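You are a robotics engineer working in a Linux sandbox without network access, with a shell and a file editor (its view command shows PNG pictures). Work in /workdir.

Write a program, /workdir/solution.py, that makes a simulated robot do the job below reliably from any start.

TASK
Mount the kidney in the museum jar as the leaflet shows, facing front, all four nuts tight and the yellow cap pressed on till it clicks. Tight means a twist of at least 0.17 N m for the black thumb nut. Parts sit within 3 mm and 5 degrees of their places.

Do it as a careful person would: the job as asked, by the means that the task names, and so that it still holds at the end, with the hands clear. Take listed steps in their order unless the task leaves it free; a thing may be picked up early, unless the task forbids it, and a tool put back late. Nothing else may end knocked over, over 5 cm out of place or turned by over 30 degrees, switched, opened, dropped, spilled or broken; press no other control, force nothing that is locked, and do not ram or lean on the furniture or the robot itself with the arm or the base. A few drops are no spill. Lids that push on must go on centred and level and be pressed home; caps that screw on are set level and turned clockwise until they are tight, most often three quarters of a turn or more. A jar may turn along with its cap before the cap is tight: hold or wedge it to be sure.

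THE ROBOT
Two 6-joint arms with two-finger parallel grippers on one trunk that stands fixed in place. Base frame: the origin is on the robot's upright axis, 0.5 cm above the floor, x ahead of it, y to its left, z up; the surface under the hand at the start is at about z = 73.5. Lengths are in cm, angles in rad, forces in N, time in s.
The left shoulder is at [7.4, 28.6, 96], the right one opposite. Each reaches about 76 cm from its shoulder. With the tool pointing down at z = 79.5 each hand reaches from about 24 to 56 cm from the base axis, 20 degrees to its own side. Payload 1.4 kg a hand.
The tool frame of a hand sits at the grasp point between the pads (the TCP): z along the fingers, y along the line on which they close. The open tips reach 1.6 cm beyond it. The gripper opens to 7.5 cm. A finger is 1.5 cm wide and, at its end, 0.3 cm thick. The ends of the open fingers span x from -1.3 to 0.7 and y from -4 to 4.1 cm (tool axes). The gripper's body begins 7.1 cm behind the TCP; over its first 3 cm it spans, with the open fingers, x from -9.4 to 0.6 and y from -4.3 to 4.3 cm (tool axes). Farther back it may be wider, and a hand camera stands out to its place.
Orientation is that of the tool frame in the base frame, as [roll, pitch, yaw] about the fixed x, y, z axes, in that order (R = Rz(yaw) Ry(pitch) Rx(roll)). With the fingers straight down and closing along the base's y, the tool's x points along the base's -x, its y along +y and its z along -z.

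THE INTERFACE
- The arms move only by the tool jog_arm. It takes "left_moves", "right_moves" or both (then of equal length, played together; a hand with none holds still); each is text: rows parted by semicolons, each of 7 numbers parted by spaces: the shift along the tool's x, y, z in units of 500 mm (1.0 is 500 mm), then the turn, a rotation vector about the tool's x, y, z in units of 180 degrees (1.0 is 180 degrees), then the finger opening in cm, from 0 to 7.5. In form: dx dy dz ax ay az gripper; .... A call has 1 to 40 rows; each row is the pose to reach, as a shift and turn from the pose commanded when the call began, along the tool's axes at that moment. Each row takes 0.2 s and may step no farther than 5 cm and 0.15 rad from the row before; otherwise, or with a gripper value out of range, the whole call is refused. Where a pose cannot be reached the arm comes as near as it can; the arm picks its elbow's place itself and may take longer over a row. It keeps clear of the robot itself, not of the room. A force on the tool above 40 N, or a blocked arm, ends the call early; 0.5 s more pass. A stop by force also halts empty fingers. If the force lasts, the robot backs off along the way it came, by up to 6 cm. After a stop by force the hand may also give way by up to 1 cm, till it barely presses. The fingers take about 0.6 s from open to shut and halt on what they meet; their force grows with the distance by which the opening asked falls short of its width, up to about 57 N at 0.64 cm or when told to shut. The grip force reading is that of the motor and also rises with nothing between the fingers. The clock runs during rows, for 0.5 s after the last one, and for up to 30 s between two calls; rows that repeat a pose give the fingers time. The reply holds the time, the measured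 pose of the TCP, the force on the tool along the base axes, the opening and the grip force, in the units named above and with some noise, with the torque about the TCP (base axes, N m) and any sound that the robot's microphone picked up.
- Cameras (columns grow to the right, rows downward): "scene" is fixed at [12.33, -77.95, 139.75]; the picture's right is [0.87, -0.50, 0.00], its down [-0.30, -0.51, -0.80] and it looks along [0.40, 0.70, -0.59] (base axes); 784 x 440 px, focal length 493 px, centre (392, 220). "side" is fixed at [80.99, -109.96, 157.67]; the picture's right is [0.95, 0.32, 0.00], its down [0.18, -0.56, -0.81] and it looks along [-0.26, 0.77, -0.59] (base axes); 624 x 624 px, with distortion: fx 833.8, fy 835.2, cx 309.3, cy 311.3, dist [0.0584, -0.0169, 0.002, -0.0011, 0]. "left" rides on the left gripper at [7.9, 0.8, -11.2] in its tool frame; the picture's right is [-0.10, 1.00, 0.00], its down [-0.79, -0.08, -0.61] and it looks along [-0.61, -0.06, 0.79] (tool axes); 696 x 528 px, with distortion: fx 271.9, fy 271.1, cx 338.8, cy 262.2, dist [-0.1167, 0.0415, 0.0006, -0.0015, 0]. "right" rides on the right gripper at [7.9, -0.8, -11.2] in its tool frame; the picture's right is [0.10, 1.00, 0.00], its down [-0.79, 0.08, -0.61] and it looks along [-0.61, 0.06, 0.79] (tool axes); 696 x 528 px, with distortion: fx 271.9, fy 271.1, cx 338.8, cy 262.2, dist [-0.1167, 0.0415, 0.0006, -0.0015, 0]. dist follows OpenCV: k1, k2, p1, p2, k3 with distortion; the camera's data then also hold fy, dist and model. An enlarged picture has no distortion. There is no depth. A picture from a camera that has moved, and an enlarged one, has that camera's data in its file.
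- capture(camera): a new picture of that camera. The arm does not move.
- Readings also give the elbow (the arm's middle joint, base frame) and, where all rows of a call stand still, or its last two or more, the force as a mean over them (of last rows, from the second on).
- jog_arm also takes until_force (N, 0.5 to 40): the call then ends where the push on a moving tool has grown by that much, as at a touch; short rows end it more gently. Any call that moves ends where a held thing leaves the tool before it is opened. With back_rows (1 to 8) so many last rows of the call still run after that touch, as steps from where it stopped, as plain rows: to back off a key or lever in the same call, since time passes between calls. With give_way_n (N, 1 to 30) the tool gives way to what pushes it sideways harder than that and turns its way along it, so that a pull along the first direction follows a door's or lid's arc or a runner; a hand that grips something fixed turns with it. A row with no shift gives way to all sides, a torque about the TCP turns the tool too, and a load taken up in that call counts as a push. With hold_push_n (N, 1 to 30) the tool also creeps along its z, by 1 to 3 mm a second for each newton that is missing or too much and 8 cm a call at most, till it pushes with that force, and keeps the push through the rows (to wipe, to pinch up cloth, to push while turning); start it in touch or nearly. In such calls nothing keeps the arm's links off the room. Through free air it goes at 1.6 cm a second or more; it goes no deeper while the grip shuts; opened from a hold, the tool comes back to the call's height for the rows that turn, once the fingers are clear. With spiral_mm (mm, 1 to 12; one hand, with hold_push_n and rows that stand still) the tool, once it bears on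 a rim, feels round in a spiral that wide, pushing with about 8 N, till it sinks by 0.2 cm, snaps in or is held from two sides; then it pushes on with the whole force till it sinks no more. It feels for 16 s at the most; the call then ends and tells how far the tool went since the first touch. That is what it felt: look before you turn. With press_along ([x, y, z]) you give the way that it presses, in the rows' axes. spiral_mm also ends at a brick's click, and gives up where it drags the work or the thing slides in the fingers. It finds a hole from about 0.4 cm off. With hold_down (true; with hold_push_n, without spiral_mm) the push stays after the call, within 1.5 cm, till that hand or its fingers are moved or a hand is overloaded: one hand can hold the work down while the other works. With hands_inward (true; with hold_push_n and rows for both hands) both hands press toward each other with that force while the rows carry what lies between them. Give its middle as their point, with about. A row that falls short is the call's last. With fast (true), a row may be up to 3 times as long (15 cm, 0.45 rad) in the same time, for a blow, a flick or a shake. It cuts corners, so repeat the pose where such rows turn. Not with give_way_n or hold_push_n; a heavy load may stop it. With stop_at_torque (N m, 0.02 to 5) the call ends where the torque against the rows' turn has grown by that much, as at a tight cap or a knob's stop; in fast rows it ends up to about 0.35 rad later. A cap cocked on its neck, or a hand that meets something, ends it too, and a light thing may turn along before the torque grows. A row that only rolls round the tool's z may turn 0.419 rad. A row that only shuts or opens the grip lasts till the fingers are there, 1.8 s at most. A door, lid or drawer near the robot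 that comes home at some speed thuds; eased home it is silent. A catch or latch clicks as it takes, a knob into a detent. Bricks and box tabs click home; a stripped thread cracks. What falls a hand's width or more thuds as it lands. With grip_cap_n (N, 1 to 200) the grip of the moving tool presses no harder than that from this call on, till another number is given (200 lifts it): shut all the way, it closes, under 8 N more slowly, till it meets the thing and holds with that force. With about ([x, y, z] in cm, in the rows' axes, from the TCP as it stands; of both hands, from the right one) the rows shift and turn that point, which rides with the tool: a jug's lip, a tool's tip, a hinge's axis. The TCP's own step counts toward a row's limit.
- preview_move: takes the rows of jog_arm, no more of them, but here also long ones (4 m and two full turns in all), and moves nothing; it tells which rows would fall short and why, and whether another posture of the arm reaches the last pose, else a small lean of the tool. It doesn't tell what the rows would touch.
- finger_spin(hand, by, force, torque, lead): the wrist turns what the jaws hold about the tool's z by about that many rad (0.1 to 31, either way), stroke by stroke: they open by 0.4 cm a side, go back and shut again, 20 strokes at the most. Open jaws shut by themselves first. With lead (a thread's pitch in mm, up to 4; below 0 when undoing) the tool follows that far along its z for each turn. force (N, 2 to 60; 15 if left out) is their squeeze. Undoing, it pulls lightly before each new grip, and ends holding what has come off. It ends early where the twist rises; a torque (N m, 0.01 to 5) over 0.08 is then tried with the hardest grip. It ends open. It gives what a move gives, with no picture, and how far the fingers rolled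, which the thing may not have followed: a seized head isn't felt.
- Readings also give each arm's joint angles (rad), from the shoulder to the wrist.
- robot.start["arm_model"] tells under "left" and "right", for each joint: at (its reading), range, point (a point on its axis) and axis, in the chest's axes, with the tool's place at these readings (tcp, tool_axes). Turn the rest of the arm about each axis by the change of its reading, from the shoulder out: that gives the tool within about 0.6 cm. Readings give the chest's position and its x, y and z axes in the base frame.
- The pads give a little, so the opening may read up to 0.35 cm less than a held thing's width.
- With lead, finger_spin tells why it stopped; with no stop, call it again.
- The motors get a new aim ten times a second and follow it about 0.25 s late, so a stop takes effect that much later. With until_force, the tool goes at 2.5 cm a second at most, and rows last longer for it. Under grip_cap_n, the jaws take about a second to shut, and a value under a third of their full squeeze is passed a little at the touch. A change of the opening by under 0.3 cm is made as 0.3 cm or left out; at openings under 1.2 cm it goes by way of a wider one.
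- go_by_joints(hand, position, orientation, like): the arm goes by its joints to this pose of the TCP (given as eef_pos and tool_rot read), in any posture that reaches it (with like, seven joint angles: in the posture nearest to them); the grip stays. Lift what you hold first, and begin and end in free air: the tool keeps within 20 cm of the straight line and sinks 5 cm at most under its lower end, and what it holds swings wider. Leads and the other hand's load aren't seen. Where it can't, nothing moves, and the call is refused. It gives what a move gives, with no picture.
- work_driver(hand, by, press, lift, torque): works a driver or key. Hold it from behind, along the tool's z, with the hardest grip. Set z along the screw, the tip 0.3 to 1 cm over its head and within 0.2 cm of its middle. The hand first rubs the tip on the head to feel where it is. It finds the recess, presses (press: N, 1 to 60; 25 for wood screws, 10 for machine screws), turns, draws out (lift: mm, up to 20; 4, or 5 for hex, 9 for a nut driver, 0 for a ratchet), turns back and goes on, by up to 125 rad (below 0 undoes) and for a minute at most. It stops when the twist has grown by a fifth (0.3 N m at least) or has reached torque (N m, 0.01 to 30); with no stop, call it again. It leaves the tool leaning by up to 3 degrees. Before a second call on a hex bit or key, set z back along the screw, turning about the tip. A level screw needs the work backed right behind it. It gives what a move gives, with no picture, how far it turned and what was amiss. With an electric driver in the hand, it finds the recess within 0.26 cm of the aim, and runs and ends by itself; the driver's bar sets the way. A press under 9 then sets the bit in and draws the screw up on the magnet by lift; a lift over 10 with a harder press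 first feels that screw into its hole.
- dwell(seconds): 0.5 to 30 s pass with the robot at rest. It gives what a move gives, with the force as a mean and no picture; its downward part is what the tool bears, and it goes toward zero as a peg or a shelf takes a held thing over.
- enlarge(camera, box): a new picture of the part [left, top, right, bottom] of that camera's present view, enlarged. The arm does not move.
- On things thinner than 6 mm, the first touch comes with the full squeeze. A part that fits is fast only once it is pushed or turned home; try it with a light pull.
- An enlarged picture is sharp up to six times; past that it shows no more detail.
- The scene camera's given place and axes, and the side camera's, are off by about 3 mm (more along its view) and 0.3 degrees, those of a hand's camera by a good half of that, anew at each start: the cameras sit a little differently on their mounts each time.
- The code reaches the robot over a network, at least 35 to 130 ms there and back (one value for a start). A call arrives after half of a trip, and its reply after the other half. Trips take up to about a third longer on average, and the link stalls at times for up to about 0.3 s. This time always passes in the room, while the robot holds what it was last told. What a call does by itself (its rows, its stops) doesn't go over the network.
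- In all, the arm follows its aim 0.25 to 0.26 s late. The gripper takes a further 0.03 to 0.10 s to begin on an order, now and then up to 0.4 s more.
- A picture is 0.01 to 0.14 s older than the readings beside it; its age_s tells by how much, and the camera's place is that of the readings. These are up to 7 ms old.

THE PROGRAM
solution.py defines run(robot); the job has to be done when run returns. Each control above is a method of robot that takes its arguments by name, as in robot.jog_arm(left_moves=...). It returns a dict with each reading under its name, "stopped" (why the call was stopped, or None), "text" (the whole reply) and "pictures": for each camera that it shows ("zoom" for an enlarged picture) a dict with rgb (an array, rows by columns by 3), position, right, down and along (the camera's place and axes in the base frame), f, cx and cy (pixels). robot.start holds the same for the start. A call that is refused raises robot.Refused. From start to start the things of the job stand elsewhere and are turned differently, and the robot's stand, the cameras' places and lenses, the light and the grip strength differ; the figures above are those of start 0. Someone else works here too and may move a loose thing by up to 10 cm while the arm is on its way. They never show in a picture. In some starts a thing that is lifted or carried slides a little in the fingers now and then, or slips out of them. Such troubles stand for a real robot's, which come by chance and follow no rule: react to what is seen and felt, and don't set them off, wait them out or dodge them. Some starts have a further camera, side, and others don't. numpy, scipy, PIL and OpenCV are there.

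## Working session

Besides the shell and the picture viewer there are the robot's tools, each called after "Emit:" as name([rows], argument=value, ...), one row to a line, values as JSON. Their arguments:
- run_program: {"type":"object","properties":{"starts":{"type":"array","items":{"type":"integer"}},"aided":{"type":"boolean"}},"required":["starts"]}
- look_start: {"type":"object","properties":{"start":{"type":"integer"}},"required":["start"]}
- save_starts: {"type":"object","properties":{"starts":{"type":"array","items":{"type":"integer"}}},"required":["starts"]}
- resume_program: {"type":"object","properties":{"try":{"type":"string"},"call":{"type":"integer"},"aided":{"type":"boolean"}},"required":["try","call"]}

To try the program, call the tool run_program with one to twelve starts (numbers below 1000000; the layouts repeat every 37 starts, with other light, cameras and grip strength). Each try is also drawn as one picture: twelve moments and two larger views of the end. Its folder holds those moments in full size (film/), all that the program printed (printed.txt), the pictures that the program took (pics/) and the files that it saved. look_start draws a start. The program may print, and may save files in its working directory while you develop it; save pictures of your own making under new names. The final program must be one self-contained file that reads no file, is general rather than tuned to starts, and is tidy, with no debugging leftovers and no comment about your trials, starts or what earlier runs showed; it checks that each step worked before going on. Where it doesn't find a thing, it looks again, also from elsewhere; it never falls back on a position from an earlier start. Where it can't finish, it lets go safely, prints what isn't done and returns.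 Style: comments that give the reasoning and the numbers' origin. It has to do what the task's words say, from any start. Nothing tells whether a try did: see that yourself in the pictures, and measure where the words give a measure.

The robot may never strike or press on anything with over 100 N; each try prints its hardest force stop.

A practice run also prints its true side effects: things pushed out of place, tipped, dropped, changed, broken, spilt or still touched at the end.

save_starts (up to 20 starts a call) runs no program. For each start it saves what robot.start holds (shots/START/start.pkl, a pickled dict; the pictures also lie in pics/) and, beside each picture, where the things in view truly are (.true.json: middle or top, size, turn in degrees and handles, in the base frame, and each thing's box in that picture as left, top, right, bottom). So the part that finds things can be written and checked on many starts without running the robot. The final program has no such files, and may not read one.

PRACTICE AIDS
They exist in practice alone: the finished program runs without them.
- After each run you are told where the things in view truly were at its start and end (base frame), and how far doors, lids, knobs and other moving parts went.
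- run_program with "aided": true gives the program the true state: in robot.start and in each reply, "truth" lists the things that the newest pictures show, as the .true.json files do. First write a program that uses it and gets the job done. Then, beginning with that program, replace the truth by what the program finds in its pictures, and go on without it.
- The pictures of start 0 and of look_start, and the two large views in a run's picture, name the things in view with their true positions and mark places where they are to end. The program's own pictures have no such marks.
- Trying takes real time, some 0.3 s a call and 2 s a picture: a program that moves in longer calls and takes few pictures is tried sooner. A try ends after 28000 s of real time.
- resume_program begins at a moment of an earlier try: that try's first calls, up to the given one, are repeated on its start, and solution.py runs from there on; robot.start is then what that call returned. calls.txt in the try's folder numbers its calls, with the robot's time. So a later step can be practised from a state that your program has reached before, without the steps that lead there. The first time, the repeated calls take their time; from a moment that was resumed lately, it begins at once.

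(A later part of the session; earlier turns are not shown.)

Emit:
run_program(starts=[49,64,67,74,75,76,77,78,79,80,81,82])

```text
start 49: the program ran to its end; ended at 178 s after 187 calls; force stops 0; side effects: none; picture: runs/046_start49/film.png
truly, at the start (base frame, cm): blue backing plate middle [67.2, 10.8, 79.7], turned -82.0 degrees; kidney mount middle [60.2, 9.9, 79.7], turned -82.0 degrees; red fibre gasket middle [41.3, 19.0, 74.9], turned -108.0 degrees; clear jar lid middle [47.4, -32.7, 74.7], turned 79.0 degrees; black thumb nut middle [30.9, -13.2, 74.0], turned -36.0 degrees; black thumb nut middle [34.8, -19.4, 74.0], turned 64.0 degrees; black thumb nut middle [39.6, -18.9, 74.0], turned 159.0 degrees; black thumb nut middle [37.5, -25.9, 74.0], turned -46.0 degrees; yellow filler cap middle [33.0, -38.9, 74.1], turned -37.0 degrees; museum jar middle [50.8, -7.3, 81.6], turned -102.0 degrees; gasket rest middle [41.3, 19.0, 74.0], turned -108.0 degrees
truly, at the end (base frame, cm): blue backing plate middle [51.7, -7.2, 81.1], turned -91.0 degrees; kidney mount middle [59.7, 9.1, 79.7], turned -71.0 degrees; red fibre gasket middle [41.3, 19.0, 74.9], turned -108.0 degrees; clear jar lid middle [47.4, -32.7, 74.7], turned 79.0 degrees; black thumb nut middle [30.9, -13.2, 74.0], turned -36.0 degrees; black thumb nut middle [34.8, -19.4, 74.0], turned 64.0 degrees; black thumb nut middle [39.6, -18.9, 74.0], turned 159.0 degrees; black thumb nut middle [37.5, -25.9, 74.0], turned -46.0 degrees; yellow filler cap middle [33.0, -38.9, 74.1], turned -37.0 degrees; gasket rest middle [41.3, 19.0, 74.0], turned -108.0 degrees; museum jar middle [49.7, -7.3, 81.6], turned -91.0 degrees
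Mishap: the left arm stopped in row 2 (left hand): the held thing left the tool; the commanded pose is now the measured one

start 64: the program ran to its end; ended at 186 s after 163 calls; force stops 0; side effects: none; picture: runs/046_start64/film.png
truly, at the start (base frame, cm): blue backing plate middle [71.6, 31.9, 80.8], turned -78.0 degrees; kidney mount middle [64.6, 30.5, 80.8], turned -78.0 degrees; red fibre gasket middle [50.5, 27.3, 76.0], turned -75.0 degrees; clear jar lid middle [62.6, -20.6, 75.8], turned 165.0 degrees; black thumb nut middle [41.3, -9.3, 75.1], turned 22.0 degrees; black thumb nut middle [45.9, -12.9, 75.1], turned 15.0 degrees; black thumb nut middle [41.8, 2.9, 75.1], turned -7.0 degrees; black thumb nut middle [52.1, -8.1, 75.1], turned 2.0 degrees; yellow filler cap middle [38.6, -22.4, 75.2], turned 154.0 degrees; molar tooth middle [61.6, -53.8, 77.7], turned -94.0 degrees; gasket rest middle [50.5, 27.3, 75.1], turned -75.0 degrees; incisor tooth middle [61.2, -59.6, 78.0], turned -94.0 degrees; premolar tooth middle [60.9, -65.4, 77.8], turned -94.0 degrees
truly, at the end (base frame, cm): blue backing plate middle [60.3, 5.9, 82.2], turned -78.0 degrees; kidney mount middle [65.0, 28.5, 80.8], turned -53.0 degrees; red fibre gasket middle [50.5, 27.3, 76.0], turned -75.0 degrees; clear jar lid middle [62.6, -20.6, 75.8], turned 165.0 degrees; black thumb nut middle [41.3, -9.3, 75.1], turned 22.0 degrees; black thumb nut middle [45.9, -12.9, 75.1], turned 15.0 degrees; black thumb nut middle [41.8, 2.9, 75.1], turned -7.0 degrees; black thumb nut middle [52.1, -8.1, 75.1], turned 2.0 degrees; yellow filler cap middle [38.6, -22.4, 75.2], turned 154.0 degrees; museum jar middle [58.4, 5.5, 82.7], turned -78.0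 degrees; gasket rest middle [50.5, 27.3, 75.1], turned -75.0 degrees; plate holder middle [67.8, 30.6, 76.1], turned -53.0 degrees; leaflet middle [86.3, -12.8, 87.7], turned -98.0 degrees

start 67: the program ran to its end; ended at 182 s after 176 calls; force stops 0; side effects: none; picture: runs/046_start67/film.png
truly, at the start (base frame, cm): blue backing plate middle [65.8, 11.9, 81.4], turned -104.0 degrees; kidney mount middle [59.0, 13.6, 81.4], turned -104.0 degrees; red fibre gasket middle [42.6, 16.4, 76.6], turned -108.0 degrees; clear jar lid middle [57.3, -30.6, 76.4], turned -33.0 degrees; black thumb nut middle [37.1, -18.3, 75.7], turned 17.0 degrees; black thumb nut middle [31.7, -27.8, 75.7], turned -35.0 degrees; black thumb nut middle [42.0, -21.2, 75.7], turned -7.0 degrees; black thumb nut middle [37.1, -31.4, 75.7], turned 107.0 degrees; yellow filler cap middle [29.7, -33.5, 75.8], turned 103.0 degrees; museum jar middle [51.9, -6.8, 83.3], turned -97.0 degrees; gasket rest middle [42.6, 16.4, 75.7], turned -108.0 degrees; plate holder middle [62.3, 12.7, 76.7], turned -104.0 degrees
truly, at the end (base frame, cm): blue backing plate middle [52.7, -6.8, 82.8], turned -85.0 degrees; kidney mount middle [56.8, 11.6, 81.4], turned -78.0 degrees; red fibre gasket middle [42.6, 16.4, 76.6], turned -108.0 degrees; clear jar lid middle [57.3, -30.6, 76.4], turned -33.0 degrees; black thumb nut middle [37.1, -18.3, 75.7], turned 17.0 degrees; black thumb nut middle [31.7, -27.8, 75.7], turned -35.0 degrees; black thumb nut middle [42.0, -21.2, 75.7], turned -7.0 degrees; black thumb nut middle [37.1, -31.4, 75.7], turned 107.0 degrees; yellow filler cap middle [29.7, -33.5, 75.8], turned 103.0 degrees; museum jar middle [50.8, -6.9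, 83.3], turned -85.0 degrees; plate holder middle [60.2, 12.3, 76.7], turned -78.0 degrees; gasket rest middle [42.6, 16.4, 75.7], turned -108.0 degrees; leaflet middle [81.4, -37.4, 88.3], turned -91.0 degrees

start 74: the program ran to its end; ended at 167 s after 152 calls; force stops 0; side effects: none; picture: runs/046_start74/film.png
truly, at the start (base frame, cm): blue backing plate middle [73.2, 9.0, 80.7], turned -118.0 degrees; kidney mount middle [67.0, 12.3, 80.7], turned -118.0 degrees; red fibre gasket middle [43.6, 21.0, 75.9], turned -111.0 degrees; clear jar lid middle [54.9, -39.5, 75.7], turned 77.0 degrees; black thumb nut middle [39.3, -16.7, 75.0], turned 158.0 degrees; black thumb nut middle [35.1, -21.5, 75.0], turned 26.0 degrees; black thumb nut middle [45.5, -19.0, 75.0], turned -27.0 degrees; black thumb nut middle [44.5, -24.4, 75.0], turned 146.0 degrees; yellow filler cap middle [35.7, -38.6, 75.1], turned -18.0 degrees; museum jar middle [50.3, -6.7, 82.7], turned -96.0 degrees; gasket rest middle [43.6, 21.0, 75.0], turned -111.0 degrees
truly, at the end (base frame, cm): blue backing plate middle [52.3, -6.8, 82.1], turned -96.0 degrees; kidney mount middle [66.7, 8.1, 80.7], turned -62.0 degrees; red fibre gasket middle [43.6, 21.0, 75.9], turned -111.0 degrees; clear jar lid middle [54.9, -39.5, 75.7], turned 77.0 degrees; black thumb nut middle [39.3, -16.7, 75.0], turned 158.0 degrees; black thumb nut middle [35.1, -21.5, 75.0], turned 26.0 degrees; black thumb nut middle [45.5, -19.0, 75.0], turned -27.0 degrees; black thumb nut middle [44.5, -24.4, 75.0], turned 146.0 degrees; yellow filler cap middle [35.7, -38.6, 75.1], turned -18.0 degrees; museum jar middle [50.3, -6.7, 82.7], turned -96.0 degrees; plate holder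 middle [69.8, 9.8, 76.0], turned -62.0 degrees; gasket rest middle [43.6, 21.0, 75.0], turned -111.0 degrees; leaflet middle [82.7, -30.7, 87.6], turned -103.0 degrees

start 75: the program ran to its end; ended at 102 s after 102 calls; force stops 0; side effects: none; picture: runs/046_start75/film.png
truly, at the start (base frame, cm): blue backing plate middle [60.4, 19.0, 81.3], turned -66.0 degrees; kidney mount middle [53.9, 16.1, 81.3], turned -66.0 degrees; red fibre gasket middle [38.1, 20.3, 76.5], turned -87.0 degrees; clear jar lid middle [65.1, -30.7, 76.3], turned 169.0 degrees; black thumb nut middle [34.9, -16.2, 75.6], turned 149.0 degrees; black thumb nut middle [40.0, -24.8, 75.6], turned -8.0 degrees; black thumb nut middle [47.5, -26.7, 75.6], turned -2.0 degrees; black thumb nut middle [43.7, -30.6, 75.6], turned -1.0 degrees; yellow filler cap middle [51.1, -34.7, 75.7], turned 16.0 degrees; gasket rest middle [38.1, 20.3, 75.6], turned -87.0 degrees; museum jar middle [53.6, -7.4, 83.2], turned -79.0 degrees; plate holder middle [57.1, 17.5, 76.6], turned -66.0 degrees
truly, at the end (base frame, cm): blue backing plate middle [55.6, -7.1, 82.7], turned -79.0 degrees; kidney mount middle [53.9, 16.1, 81.3], turned -66.0 degrees; red fibre gasket middle [38.1, 20.3, 76.5], turned -87.0 degrees; clear jar lid middle [65.1, -30.7, 76.3], turned 169.0 degrees; black thumb nut middle [34.9, -16.2, 75.6], turned 149.0 degrees; black thumb nut middle [40.0, -24.8, 75.6], turned -8.0 degrees; black thumb nut middle [47.5, -26.7, 75.6], turned -2.0 degrees; black thumb nut middle [43.7, -30.6, 75.6], turned -1.0 degrees; yellow filler cap middle [51.1, -34.7, 75.7], turned 16.0 degrees; museum jar middle [53.6, -7.4, 83.2], turned -79.0 degrees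; plate holder middle [57.1, 17.6, 76.6], turned -66.0 degrees; gasket rest middle [38.1, 20.3, 75.6], turned -87.0 degrees; leaflet middle [93.0, -26.6, 88.2], turned -88.0 degrees

start 76: the program ran to its end; ended at 127 s after 123 calls; force stops 0; side effects: none; picture: runs/046_start76/film.png
truly, at the start (base frame, cm): blue backing plate middle [64.3, 24.2, 79.6], turned -83.0 degrees; kidney mount middle [57.3, 23.4, 79.5], turned -83.0 degrees; red fibre gasket middle [40.3, 19.0, 74.8], turned -92.0 degrees; clear jar lid middle [62.9, -30.3, 74.6], turned -54.0 degrees; black thumb nut middle [42.1, -4.7, 73.9], turned 30.0 degrees; black thumb nut middle [35.4, -24.3, 73.9], turned -110.0 degrees; black thumb nut middle [50.9, -17.0, 73.9], turned -13.0 degrees; black thumb nut middle [43.4, -12.8, 73.9], turned -28.0 degrees; yellow filler cap middle [42.7, -28.0, 74.0], turned -36.0 degrees; gasket rest middle [40.3, 19.0, 73.9], turned -92.0 degrees; museum jar middle [54.3, -0.4, 81.5], turned -90.0 degrees; plate holder middle [60.7, 23.8, 74.9], turned -83.0 degrees; molar tooth middle [60.4, -59.7, 76.5], turned -90.0 degrees; incisor tooth middle [60.4, -65.5, 76.8], turned -90.0 degrees
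truly, at the end (base frame, cm): blue backing plate middle [56.3, -0.4, 81.0], turned -90.0 degrees; kidney mount middle [57.1, 22.5, 79.5], turned -72.0 degrees; red fibre gasket middle [40.3, 19.0, 74.8], turned -92.0 degrees; clear jar lid middle [62.9, -30.3, 74.6], turned -54.0 degrees; black thumb nut middle [42.1, -4.7, 73.9], turned 30.0 degrees; black thumb nut middle [35.4, -24.3, 73.9], turned -110.0 degrees; black thumb nut middle [50.9, -17.0, 73.9], turned -13.0 degrees; black thumb nut middle [43.4, -12.8, 73.9], turned -28.0 degrees; yellow filler cap middle [42.7, -28.0, 74.0], turned -36.0 degrees; museum jar middle [54.3, -0.4, 81.5], turned -90.0 degrees; plate holder middle [60.4, 23.6, 74.9], turned -72.0 degrees; gasket rest middle [40.3, 19.0, 73.9], turned -92.0 degrees; leaflet middle [89.3, -22.4, 86.4], turned -103.0 degrees

start 77: the program ran to its end; ended at 133 s after 123 calls; force stops 0; side effects: none; picture: runs/046_start77/film.png
truly, at the start (base frame, cm): blue backing plate middle [68.9, 21.7, 80.4], turned -94.0 degrees; kidney mount middle [61.8, 22.2, 80.4], turned -94.0 degrees; red fibre gasket middle [35.8, 31.5, 75.6], turned -119.0 degrees; clear jar lid middle [59.5, -14.2, 75.5], turned -155.0 degrees; black thumb nut middle [39.4, -12.5, 74.7], turned 24.0 degrees; black thumb nut middle [35.1, -22.7, 74.7], turned 9.0 degrees; black thumb nut middle [35.5, -2.5, 74.7], turned -37.0 degrees; black thumb nut middle [31.9, -8.2, 74.7], turned -21.0 degrees; yellow filler cap middle [37.3, -33.1, 74.8], turned -45.0 degrees; museum jar middle [49.9, 5.3, 82.4], turned -82.0 degrees; gasket rest middle [35.8, 31.5, 74.7], turned -119.0 degrees
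truly, at the end (base frame, cm): blue backing plate middle [51.8, 5.6, 81.8], turned -82.0 degrees; kidney mount middle [59.7, 19.9, 80.4], turned -67.0 degrees; red fibre gasket middle [35.8, 31.5, 75.6], turned -119.0 degrees; clear jar lid middle [59.5, -14.2, 75.5], turned -155.0 degrees; black thumb nut middle [39.4, -12.5, 74.7], turned 24.0 degrees; black thumb nut middle [35.1, -22.7, 74.7], turned 9.0 degrees; black thumb nut middle [35.5, -2.5, 74.7], turned -37.0 degrees; black thumb nut middle [31.9, -8.2, 74.7], turned -21.0 degrees; yellow filler cap middle [37.3, -33.1, 74.8], turned -45.0 degrees; museum jar middle [49.9, 5.3, 82.4], turned -82.0 degrees; plate holder middle [62.9, 21.2, 75.7], turned -67.0 degrees; leaflet middle [82.3, -10.7, 87.3], turned -75.0 degrees; gasket rest middle [35.8, 31.5, 74.7], turned -119.0 degrees

start 78: the program ran to its end; ended at 153 s after 140 calls; force stops 0; side effects: none; picture: runs/046_start78/film.png
truly, at the start (base frame, cm): blue backing plate middle [64.5, 33.5, 79.4], turned -89.0 degrees; kidney mount middle [57.4, 33.4, 79.4], turned -89.0 degrees; red fibre gasket middle [39.6, 35.5, 74.6], turned -43.0 degrees; clear jar lid middle [60.5, -10.9, 74.4], turned -92.0 degrees; black thumb nut middle [39.5, -3.1, 73.7], turned 3.0 degrees; black thumb nut middle [35.7, -12.3, 73.7], turned 26.0 degrees; black thumb nut middle [48.3, -7.5, 73.7], turned 14.0 degrees; black thumb nut middle [41.2, -9.3, 73.7], turned 32.0 degrees; yellow filler cap middle [40.1, -17.1, 73.8], turned 80.0 degrees; gasket rest middle [39.6, 35.5, 73.7], turned -43.0 degrees; museum jar middle [51.3, 9.1, 81.4], turned -75.0 degrees; plate holder middle [60.9, 33.5, 74.7], turned -89.0 degrees
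truly, at the end (base frame, cm): blue backing plate middle [53.1, 9.5, 80.8], turned -75.0 degrees; kidney mount middle [57.7, 31.0, 79.4], turned -61.0 degrees; red fibre gasket middle [39.6, 35.5, 74.6], turned -43.0 degrees; clear jar lid middle [60.5, -10.9, 74.4], turned -92.0 degrees; black thumb nut middle [39.5, -3.1, 73.7], turned 3.0 degrees; black thumb nut middle [35.7, -12.3, 73.7], turned 26.0 degrees; black thumb nut middle [48.3, -7.5, 73.7], turned 14.0 degrees; black thumb nut middle [41.2, -9.3, 73.7], turned 32.0 degrees; yellow filler cap middle [40.1, -17.1, 73.8], turned 80.0 degrees; museum jar middle [51.3, 9.1, 81.4], turned -75.0 degrees; plate holder middle [60.8, 32.7, 74.7], turned -61.0 degrees; gasket rest middle [39.6, 35.5, 73.7], turned -43.0 degrees; leaflet middle [91.1, 1.3, 86.3], turned -67.0 degrees

start 79: the program ran to its end; ended at 92 s after 92 calls; force stops 0; side effects: none; picture: runs/046_start79/film.png
truly, at the start (base frame, cm): blue backing plate middle [52.6, 28.0, 80.0], turned -52.0 degrees; kidney mount middle [47.0, 23.7, 80.0], turned -52.0 degrees; red fibre gasket middle [34.2, 19.4, 75.2], turned -72.0 degrees; clear jar lid middle [78.5, -15.4, 75.0], turned -133.0 degrees; black thumb nut middle [48.7, -4.5, 74.3], turned 68.0 degrees; black thumb nut middle [52.4, -25.2, 74.3], turned 125.0 degrees; black thumb nut middle [65.1, -8.8, 74.3], turned -33.0 degrees; black thumb nut middle [50.7, -19.2, 74.3], turned 12.0 degrees; yellow filler cap middle [57.9, -23.8, 74.4], turned -110.0 degrees; gasket rest middle [34.2, 19.4, 74.3], turned -72.0 degrees; plate holder middle [49.7, 25.8, 75.3], turned -52.0 degrees; museum jar middle [57.1, 3.3, 82.0], turned -60.0 degrees
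truly, at the end (base frame, cm): blue backing plate middle [58.7, 4.3, 81.4], turned -59.0 degrees; kidney mount middle [47.0, 23.7, 80.0], turned -52.0 degrees; red fibre gasket middle [34.2, 19.4, 75.2], turned -72.0 degrees; clear jar lid middle [78.5, -15.4, 75.0], turned -133.0 degrees; black thumb nut middle [48.7, -4.5, 74.3], turned 68.0 degrees; black thumb nut middle [52.4, -25.2, 74.3], turned 125.0 degrees; black thumb nut middle [65.1, -8.8, 74.3], turned -33.0 degrees; black thumb nut middle [50.7, -19.2, 74.3], turned 12.0 degrees; yellow filler cap middle [57.9, -23.8, 74.4], turned -110.0 degrees; museum jar middle [57.1, 3.3, 82.0], turned -60.0 degrees; plate holder middle [49.7, 25.8, 75.3], turned -52.0 degrees; gasket rest middle [34.2, 19.4, 74.3], turned -72.0 degrees; leaflet middle [94.0, 8.8, 86.9], turned -56.0 degrees

start 80: the program ran to its end; ended at 170 s after 146 calls; force stops 0; side effects: none; picture: runs/046_start80/film.png
truly, at the start (base frame, cm): blue backing plate middle [70.9, 27.8, 79.8], turned -88.0 degrees; kidney mount middle [63.8, 27.6, 79.7], turned -88.0 degrees; red fibre gasket middle [48.0, 32.0, 75.0], turned -72.0 degrees; clear jar lid middle [59.3, -14.0, 74.8], turned -98.0 degrees; black thumb nut middle [38.3, -8.7, 74.1], turned 0.0 degrees; black thumb nut middle [41.7, -15.2, 74.1], turned -18.0 degrees; black thumb nut middle [40.2, 2.7, 74.1], turned -66.0 degrees; black thumb nut middle [45.4, -4.9, 74.1], turned 8.0 degrees; yellow filler cap middle [40.2, -22.4, 74.2], turned 103.0 degrees; gasket rest middle [48.0, 32.0, 74.1], turned -72.0 degrees; molar tooth middle [61.8, -50.3, 76.7], turned -90.0 degrees; incisor tooth middle [61.8, -56.1, 77.0], turned -90.0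 degrees
truly, at the end (base frame, cm): blue backing plate middle [57.9, 9.0, 81.2], turned -90.0 degrees; kidney mount middle [64.5, 24.8, 79.7], turned -53.0 degrees; red fibre gasket middle [48.0, 32.0, 75.0], turned -72.0 degrees; clear jar lid middle [59.3, -14.0, 74.8], turned -98.0 degrees; black thumb nut middle [38.3, -8.7, 74.1], turned 0.0 degrees; black thumb nut middle [41.7, -15.2, 74.1], turned -18.0 degrees; black thumb nut middle [40.2, 2.7, 74.1], turned -66.0 degrees; black thumb nut middle [45.4, -4.9, 74.1], turned 8.0 degrees; yellow filler cap middle [40.2, -22.4, 74.2], turned 103.0 degrees; museum jar middle [55.9, 9.0, 81.7], turned -90.0 degrees; plate holder middle [67.2, 26.9, 75.1], turned -53.0 degrees; gasket rest middle [48.0, 32.0, 74.1], turned -72.0 degrees; leaflet middle [85.8, -14.0, 86.6], turned -72.0 degrees

start 81: the program ran to its end; ended at 137 s after 126 calls; force stops 0; side effects: none; picture: runs/046_start81/film.png
truly, at the start (base frame, cm): blue backing plate middle [66.4, 21.6, 80.6], turned -81.0 degrees; kidney mount middle [59.4, 20.4, 80.6], turned -81.0 degrees; red fibre gasket middle [39.4, 30.3, 75.8], turned -111.0 degrees; clear jar lid middle [55.4, -32.8, 75.6], turned 145.0 degrees; black thumb nut middle [35.3, -14.8, 74.9], turned 17.0 degrees; black thumb nut middle [31.0, -8.3, 74.9], turned 56.0 degrees; black thumb nut middle [42.0, -13.4, 74.9], turned 124.0 degrees; black thumb nut middle [30.3, -16.2, 74.9], turned -31.0 degrees; yellow filler cap middle [41.9, -23.2, 75.0], turned -16.0 degrees; gasket rest middle [39.4, 30.3, 74.9], turned -111.0 degrees; molar tooth middle [53.1, -58.1, 77.5], turned -92.0 degrees; incisor tooth middle [52.9, -63.9, 77.8],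 turned -92.0 degrees; premolar tooth middle [52.7, -69.7, 77.6], turned -92.0 degrees; canine tooth middle [59.7, -58.4, 78.0], turned -92.0 degrees; tooth holder middle [56.1, -66.9, 76.0], turned -92.0 degrees; molar tooth middle [59.5, -64.2, 77.5], turned -92.0 degrees
truly, at the end (base frame, cm): blue backing plate middle [51.6, 1.4, 82.0], turned -92.0 degrees; kidney mount middle [59.4, 19.0, 80.6], turned -66.0 degrees; red fibre gasket middle [39.4, 30.3, 75.8], turned -111.0 degrees; clear jar lid middle [55.4, -32.8, 75.6], turned 145.0 degrees; black thumb nut middle [35.3, -14.8, 74.9], turned 17.0 degrees; black thumb nut middle [31.0, -8.3, 74.9], turned 56.0 degrees; black thumb nut middle [42.0, -13.4, 74.9], turned 124.0 degrees; black thumb nut middle [30.3, -16.2, 74.9], turned -31.0 degrees; yellow filler cap middle [41.9, -23.2, 75.0], turned -16.0 degrees; museum jar middle [49.7, 1.4, 82.5], turned -92.0 degrees; plate holder middle [62.6, 20.4, 75.9], turned -66.0 degrees; gasket rest middle [39.4, 30.3, 74.9], turned -111.0 degrees; leaflet middle [88.7, -15.5, 87.5], turned -86.0 degrees

start 82: the program ran to its end; ended at 227 s after 206 calls; force stops 0; side effects: none; picture: runs/046_start82/film.png
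truly, at the start (base frame, cm): blue backing plate middle [78.3, 15.1, 80.0], turned -123.0 degrees; kidney mount middle [72.4, 18.9, 79.9], turned -123.0 degrees; red fibre gasket middle [53.7, 22.7, 75.2], turned -71.0 degrees; clear jar lid middle [66.0, -27.1, 75.0], turned 146.0 degrees; black thumb nut middle [47.2, -15.0, 74.3], turned 40.0 degrees; black thumb nut middle [45.0, -22.9, 74.3], turned -2.0 degrees; black thumb nut middle [50.8, -21.3, 74.3], turned -1.0 degrees; black thumb nut middle [46.1, -27.2, 74.3], turned -1.0 degrees; yellow filler cap middle [51.2, -47.4, 74.4], turned -131.0 degrees; museum jar middle [58.9, -3.7, 81.9], turned -88.0 degrees; gasket rest middle [53.7, 22.7, 74.3], turned -71.0 degrees
truly, at the end (base frame, cm): blue backing plate middle [60.9, -3.5, 81.4], turned -88.0 degrees; kidney mount middle [71.3, 14.9, 79.9], turned -55.0 degrees; red fibre gasket middle [53.7, 22.7, 75.2], turned -71.0 degrees; clear jar lid middle [66.0, -27.1, 75.0], turned 146.0 degrees; black thumb nut middle [47.2, -15.0, 74.3], turned 40.0 degrees; black thumb nut middle [45.0, -22.9, 74.3], turned -2.0 degrees; black thumb nut middle [50.8, -21.3, 74.3], turned -1.0 degrees; black thumb nut middle [46.1, -27.2, 74.3], turned -1.0 degrees; yellow filler cap middle [51.2, -47.4, 74.4], turned -131.0 degrees; museum jar middle [58.9, -3.7, 81.9], turned -88.0 degrees; plate holder middle [74.1, 16.9, 75.3], turned -55.0 degrees; gasket rest middle [53.7, 22.7, 74.3], turned -71.0 degrees; leaflet middle [97.9, -14.1, 86.8], turned -90.0 degrees
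```

```bash
cd /workdir && cat L; grep -n -B14 -A12 'Mishap' runs/046_start49/printed.txt | cut -c1-200
```

```text
#!/bin/bash
# usage: L run.start from-pattern [exclude-regex] [width]
d=$(ls -d /workdir/runs/${1/./*_start}); sed -n "/$2/,\$p" $d/log.txt | grep -Ev "CHECKPOINT|${3:-xxxxx}" | sed 's/  */ /g' | cut -c1-${4:-170}
1:Mishap: the left arm stopped in row 2 (left hand): the held thing left the tool; the commanded pose is now the measured one
```

```bash
cd /workdir && grep -v CHECKPOINT runs/046_start49/log.txt | sed 's/  */ /g' | cut -c1-170 | grep -n -B16 -A10 -i 'mishap\|left the tool' | head -60; cat p/9_dev.py
```

```text
46-[105 202s] plan holder 2.3170556991315623 2.324582492251956 False
47-[105 202s] grip left 3.043057822359936 (-5.30 0.00 10.86 | 180.0 81.0 180.0)
48-[110 208s] o022 0.6s l:0.81/0.94/0.33 holder (62.78 10.39 -0.00 | 0.0 -0.0 -70.4) d0.28; blue p (0.01 3.61 0.78 | 0.0 0.0 0.1) d0.00; kidney (0.01 -2.37 0.78 | 1.7 -0.0 0
49-[114 212s] o023 0.8s l:0.80/0.89/0.46 holder (62.73 10.39 -0.00 | 0.0 -0.0 -70.6) d0.05; blue p (0.01 3.62 0.78 | 0.1 0.0 0.1) d0.00; kidney (0.01 -2.38 0.78 | 1.7 -0.0 0
50-[117 214s] shut 0.41
51-[127 227s] o024 0.8s l:0.90/0.75 r:0.94/0.67 blue p (9.83 0.03 6.93 | -179.6 -81.2 179.7) d0.08; jar (49.81 -7.17 0.00 | -0.0 0.0 -90.7) d0.15
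52-[127 227s] inspect [ 0.05 -0.17 12.84 0.16 0.02 -0.32] doubt 0.020
53-[135 234s] o025 0.5s l:0.91/0.75 r:0.93/0.67 blue p (9.85 0.03 6.92 | -179.6 -81.2 179.7) d0.02; jar (49.83 -7.17 0.00 | -0.0 0.0 -90.7) d0.03
54-[135 234s] inspect [ 0.02 -0.02 12.23 -0.02 0.01 0.01] doubt 0.016
55-[137 235s] lower 11.45 [ 0.01 -0.02 11.46 -0.13 0.02 -0.02]
56-[138 236s] lower 11.10 [ 0.02 0.06 10.95 -0.18 0.05 0.02]
57-[139 237s] lower 10.75 [-0.05 0.01 10.57 -0.06 0.1 0.12]
58-[140 237s] lower 10.40 [-0.04 0.05 10.39 0. 0.08 0.12]
59-[141 238s] lower 9.20 [-0.04 0.01 9.15 -0.23 0.11 0.15]
60-[142 239s] lower 8.00 [-0.08 0.05 8.03 0.01 0.07 0.17]
61-[143 239s] lower 6.80 [-0.08 -0. 6.78 -0.02 0.06 0.2 ]
62:[144 240s] < jog_arm stopped in row 2 (left hand): the held thing left the tool; the commanded pose is now the measured one ['stopped in row 2 (left hand): the held thing
63:[144 240s] TROUBLE the left arm stopped in row 2 (left hand): the held thing left the tool; the commanded pose is now the measured one
64-[149 245s] o026 1.6s l:0.76/0.88 r:0.77/0.55 jar (49.78 -7.16 0.00 | -0.0 0.0 -90.7) d0.05; blue p (-0.13 1.96 2.20 | 0.1 -0.0 -0.1) d0.13
65-[156 252s] o027 0.4s l:0.96 r:0.97 s:0.98 gasket (41.33 19.18 1.40 | 0.0 0.0 -108.4) d0.03
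66-[160 257s] o028 2.4s l:0.88/0.68 r:0.81/0.59 s:0.85/0.76 holder (63.03 10.36 -0.00 | 0.0 -0.0 -71.0) d0.41; kidney (0.00 -2.37 0.78 | 1.8 -0.0 0.1) d0.00
67-[164 263s] o029 2.6s l:0.81/0.69 r:0.76/0.57 s:0.85/0.80 jar (49.86 -7.09 0.00 | -0.0 0.0 -90.6) d0.03; blue p (-0.04 1.97 2.21 | 0.1 -0.0 -0.0) d0.09
68-[168 267s] o030 0.4s l:0.85 r:0.96 s:0.72 lid (47.48 -32.46 0.00 | 0.0 0.0 -101.0) d0.01
69-[171 268s] o031 0.2s l:0.97 s:0.96 cap (33.14 -38.68 -0.00 | 0.0 -0.0 180.0) d0.02
70-[175 271s] o032 0.2s l:0.85 r:0.82 s:0.92 nut (37.59 -25.61 -0.00 | 0.0 0.0 180.0) d0.03
71-[179 274s] o033 0.2s l:0.84 r:0.86 s:0.91 nut (39.72 -18.65 0.00 | 0.0 0.0 -180.0) d0.01
72-[183 276s] o034 0.2s l:0.86 r:0.81 s:0.92 nut (34.93 -19.17 0.00 | 0.0 0.0 -180.0) d0.01
73-[187 279s] o035 0.2s l:0.89 r:0.85 s:0.91 nut (30.98 -12.94 -0.00 | 0.0 0.0 180.0) d0.01


# ===== development harness (not part of the final program) =====
import resource, time, pickle, sys, traceback, json
np.set_printoptions(precision=2, suppress=True, linewidth=200)
DEV = dict(calls=0, pics=0, t0=time.time(), n=0, bench=None, truth={}, clock=0, save=True)
LOGF = open('log.txt', 'a')


def log(*a):
    print('[%d %.0fs]' % (DEV['calls'], time.time() - DEV['t0']), *a, file=LOGF, flush=True)


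def short(T):
    e = Rotation.from_matrix(T[:3, :3]).as_euler('xyz') / DEG
    return '(%.2f %.2f %.2f | %.1f %.1f %.1f)' % (*T[:3, 3], *e)


class Spy:
    def __init__(s, robot, start=None):
        s.r = robot; s.start = start or robot.start; s.Refused = getattr(robot, 'Refused', None)

    def __getattr__(s, name):
        f = getattr(s.r, name)

        def g(**kw):
            DEV['calls'] += 1
            r = f(**kw)
            DEV['clock'] = r.get('clock', DEV['clock'])
            if 'left_width' in r: DEV['last'] = r
            if name in ('enlarge', 'capture'): DEV['pics'] += 1
            if r.get('truth'): DEV['truth'] = r['truth']
            extra = [l for l in r['text'].split('\n') if l and not l.startswith(('clock', 'left_', 'right_', 'chest', 'left joints allow', 'right joints allow'))]
            if r['stopped'] or (extra and name not in ('enlarge', 'capture')): log('  <', name, r['stopped'], extra)
            return r
        return g


_observe = Belief.observe


def observe(self, views, things):
    before = {t: t.value for t in things}; t0 = time.time()
    if isinstance(things[0], Tool):
        fits = _observe(self, views, things); log('fingers', list(fits.values()), views[0].camera.value[:3, 3]); return fits
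    if DEV['save']:
        pickle.dump((state(DEV['bench']), [pack(v) for v in views], [self.frames.index(t) for t in things]), open('s%03d.pkl' % (DEV['n'] + 1), 'wb'))
    fits = _observe(self, views, things)
    t1 = time.time() - t0; DEV['n'] += 1; per = []
    for v in views:
        im = v.rgb[:, :, ::-1].copy(); s = []
        for t in things:
            o = Outline(v, t)
            if len(o.points) >= 12:
                o.search(10); m = o.matches(); s.append('%.2f' % (m @ o.weight / o.weight.sum()))
                for p, k in zip(o.pixels, m): cv2.circle(im, tuple(int(x * 8) for x in p), 7, (0, 255, 0) if k > .4 else (255, 0, 255), -1, cv2.LINE_AA, 3)
            else: s.append('-')
        per.append(v.camera.name[0] + ':' + '/'.join(s))
        if DEV['save']: cv2.imwrite('o%03d_%s.jpg' % (DEV['n'], v.camera.name[0]), im, [cv2.IMWRITE_JPEG_QUALITY, 88])
    log('o%03d' % DEV['n'], '%.1fs' % t1, ' '.join(per), '; '.join('%s %s d%.2f' % (t.name[:6], short(t.value), norm(gap(before[t], t.value)[:3])) for t in things))
    return fits


Belief.observe = observe
_trouble = Trouble.__init__


def trouble_init(s, *a):
    Exception.__init__(s, *a); log('TROUBLE', *a)


Trouble.__init__ = trouble_init


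def pack(v):
    return dict(cam=v.camera.name, f=v.f, cx=v.centre[0] + .5, cy=v.centre[1] + .5, jpg=cv2.imencode('.jpg', v.rgb[:, :, ::-1], [cv2.IMWRITE_JPEG_QUALITY, 96, cv2.IMWRITE_JPEG_SAMPLING_FACTOR, cv2.IMWRITE_JPEG_SAMPLING_FACTOR_444])[1])


_bench = Bench.__init__


def bench_init(s, robot):
    _bench(s, robot if isinstance(robot, Spy) else Spy(robot)); DEV['bench'] = s; DEV['last'] = robot.start


Bench.__init__ = bench_init
_guesses = guesses


def guesses(views, kind, table, centre):
    DEV['g'] = DEV.get('g', 0) + 1; t0 = time.time()
    if DEV['save']: pickle.dump((state(DEV['bench']), [pack(v) for v in views], kind), open('g%02d_%s.pkl' % (DEV['g'], kind), 'wb'))
    r = _guesses(views, kind, table, centre)
    log('guess %.1fs' % (time.time() - t0), kind, ' '.join('%s(%.0f %.0f %.2f)' % (c.name[0], *p[:2], s) for c, p, y, s in r[:7]))
    return r


def checkpoint(b, name):
    pickle.dump(state(b), open('cp_%s.pkl' % name, 'wb')); log('CHECKPOINT', name)


def state(b):
    F = b.belief.frames; ix = lambda f: None if f is None else F.index(f)
    st = dict(tracked=[t.tracked for t in b.things], calls=DEV['calls'], n=DEV['n'], cov=b.belief.covariance, frames=[(f.value, ix(f.parent), f.placed) for f in F],
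              arms=[(a.told, a.trim, a.opening, ix(a.held), a.tool.slack) for a in b.arms],
              start={k: ({c: {**p, 'rgb': np.zeros(p['rgb'].shape[:2] + (0,))} for c, p in v.items()} if k == 'pictures' else v) for k, v in b.robot.start.items()},
              last={k: v for k, v in DEV['last'].items() if k != 'pictures'},
              homes={ix(t): T for t, T in getattr(b, 'homes', {}).items()})
    return st


def revive(robot, st):
    if isinstance(st, str): st = pickle.load(open(st, 'rb'))
    b = [c for c in (globals().get("Job"), globals().get("Handler"), Bench) if c][0](Spy(robot, st['start'])); F = b.belief.frames
    b.on_reply(st['last']); DEV['last'] = st['last']
    b.belief.covariance = st['cov']
    for f, (v, p, k) in zip(F, st['frames']): f.value, f.parent, f.placed = v, None if p is None else F[p], k
    for a, (told, trim, o, h, q) in zip(b.arms, st['arms']): a.told, a.trim, a.opening, a.held, a.tool.slack = told, trim, o, None if h is None else F[h], q if np.ndim(q) == 0 else 0
    b.homes = {F[i]: T for i, T in st['homes'].items()}
    DEV['calls'], DEV['n'] = st['calls'], st['n']
    for t, k in zip(b.things, st.get('tracked', [])): t.tracked = k
    return b



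_attempt = Job.attempt


def attempt(s, step):
    DEV['step'] = DEV.get('step', -1) + 1
    log('===== STEP', DEV['step'], list(s.steps())[DEV['step']][0], 'clock', DEV['clock'], 'MB', resource.getrusage(resource.RUSAGE_SELF).ru_maxrss // 1024)
    if DEV['step'] > 1: checkpoint(s, '%02d' % DEV['step'])
    return _attempt(s, step)


Job.attempt = attempt


def part(robot, first, last, cp=None):
    b = revive(robot, cp) if cp else Job(robot); DEV['step'] = first - 1
    for name, step in list(b.steps())[first:last + 1]:
        if not b.attempt(step): print('FAILED', name); break
    else: checkpoint(b, '%02d' % (last + 1))
    return b
```

```bash
cd /workdir && for f in runs/*/log.txt; do awk -v f=$f '/===== STEP/{s=$0} /TROUBLE.*left the tool/{print f, s, "@", $1, $2}' $f; done | sed 's/runs\///; s/\/log.txt//; s/=====//; s/clock.*@/@/' | cut -c1-140 | tail -40; ls runs | wc -l
```

```text
030_start14 [44 51s]  STEP 2 the blue plate in the rear groove @ [934 938s]
030_start14 [978 978s]  STEP 3 the kidney mount in the front groove @ [996 991s]
039_start34 [422 479s]  STEP 8 nut 1 on and tight @ [613 864s]
043_start70 [621 798s]  STEP 9 nut 2 on and tight @ [805 1166s]
043_start72 [721 1158s]  STEP 10 nut 3 on and tight @ [809 1396s]
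043_start73 [283 324s]  STEP 6 the gasket on the jar @ [302 344s]
045_start49 [47 207s]  STEP 2 the blue plate in the rear groove @ [283 734s]
045_start60 [200 499s]  STEP 6 the gasket on the jar @ [221 533s]
046_start49 [43 111s]  STEP 2 the blue plate in the rear groove @ [144 240s]
119
```

```bash
cd /workdir && for r in 030_start14 043_start73 045_start49 045_start60; do echo == $r; grep -v CHECKPOINT runs/$r/log.txt | sed 's/  */ /g' | grep -E 'shut|TROUBLE|lower|grip |inspect' | cut -c1-120 | grep -B7 -A1 'left the tool' | tail -22; done
```

```text
== 030_start14
[909 911s] lower 4.40 [-0.03 0. 4.76 0.19 0.13 -0.12]
[911 913s] lower 3.20 [-0.02 -0.01 3.57 0.35 -0.05 -0.04]
[917 922s] inspect [ 0.02 0.07 11.99 -0.04 0.06 0.21] doubt 0.014
[926 931s] lower 11.45 [ 0.09 0.08 11.81 0.42 -0.25 0.06]
[929 933s] lower 11.10 [ 0.01 -0.04 11.24 -0.05 0.12 -0.05]
[930 934s] lower 10.75 [ 0.05 -0.01 11.08 0.05 -0.04 -0. ]
[933 937s] lower 10.40 [ 0.01 -0.02 10.51 -0.04 0.13 0.03]
[934 938s] TROUBLE the left arm was stopped: stopped in row 2 (left hand): the held thing left the tool; the commanded p
[978 978s] grip left 3.1980370240516507 (-4.45 0.00 11.06 | 180.0 69.0 180.0)
[995 990s] shut 0.43
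[996 991s] TROUBLE the left arm was stopped: stopped in row 6 (left hand): the held thing left the tool; the commanded p
[1040 1029s] grip left 3.205546126915557 (-4.45 0.00 11.06 | 180.0 69.0 180.0)
== 043_start73
[227 269s] lower 4.40 [-0.02 -0.01 4.49 -0.15 -0.02 0.05]
[228 269s] lower 3.20 [-0.05 -0.03 3.4 -0.06 0.03 -0.09]
[229 270s] lower 2.00 [-0.03 -0.07 1.96 -0.23 -0.07 0.14]
[230 271s] lower 1.80 [-0.08 -0.01 1.92 -0.23 0.13 0.02]
[236 279s] inspect [-0.08 -0.06 -0.01 0.13 -0.05 -0.02] doubt 0.017
[283 324s] grip left 1.1994538974102729 (0.47 4.05 1.29 | 180.0 25.0 -0.0)
[298 336s] shut 2.44
[302 344s] TROUBLE the left arm stopped in row 6 (left hand): the held thing left the tool; the commanded pose is now th
[344 373s] grip left 2.6086598787631656 (0.58 4.05 1.22 | 180.0 32.5 -0.0)
== 045_start49
[76 284s] TROUBLE the fingers shut to 0.00 cm on the jar
[155 462s] TROUBLE the fingers shut to 0.00 cm on the jar
[238 632s] TROUBLE the fingers shut to 0.00 cm on the jar
[283 734s] TROUBLE the left arm stopped in row 2 (left hand): the held thing left the tool; the commanded pose is now th
[447 1184s] TROUBLE I can't find the gasket or the jar
== 045_start60
[191 475s] lower 4.40 [-0.03 -0. 4.01 0.05 0.06 0.09]
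[192 478s] lower 3.20 [-0.01 -0. 3.15 0.3 0. -0.07]
[193 479s] lower 2.00 [ 0.02 0.05 1.99 0.27 -0.08 -0.03]
[194 480s] lower 1.80 [ 0.02 0.04 1.7 0.03 -0.02 -0.03]
[200 493s] inspect [ 0.03 -0.02 -0.03 0.24 -0.22 -0.25] doubt 0.023
[200 499s] grip right 2.9761656973394883 (0.58 -4.05 1.22 | 180.0 32.5 -0.0)
[220 531s] shut 2.43
[221 533s] TROUBLE the right arm stopped in row 6 (right hand): the held thing left the tool; the commanded pose is now 
[264 595s] grip right 3.0309686672667167 (0.54 -4.05 1.24 | 180.0 30.0 -0.0)
```

```bash
cd /workdir && ./mk && tail -5 solution.py
```

```text
    for name, step in list(b.steps())[first:last + 1]:
        if not b.attempt(step): print('FAILED', name); break
    else: checkpoint(b, '%02d' % (last + 1))
    return b
```

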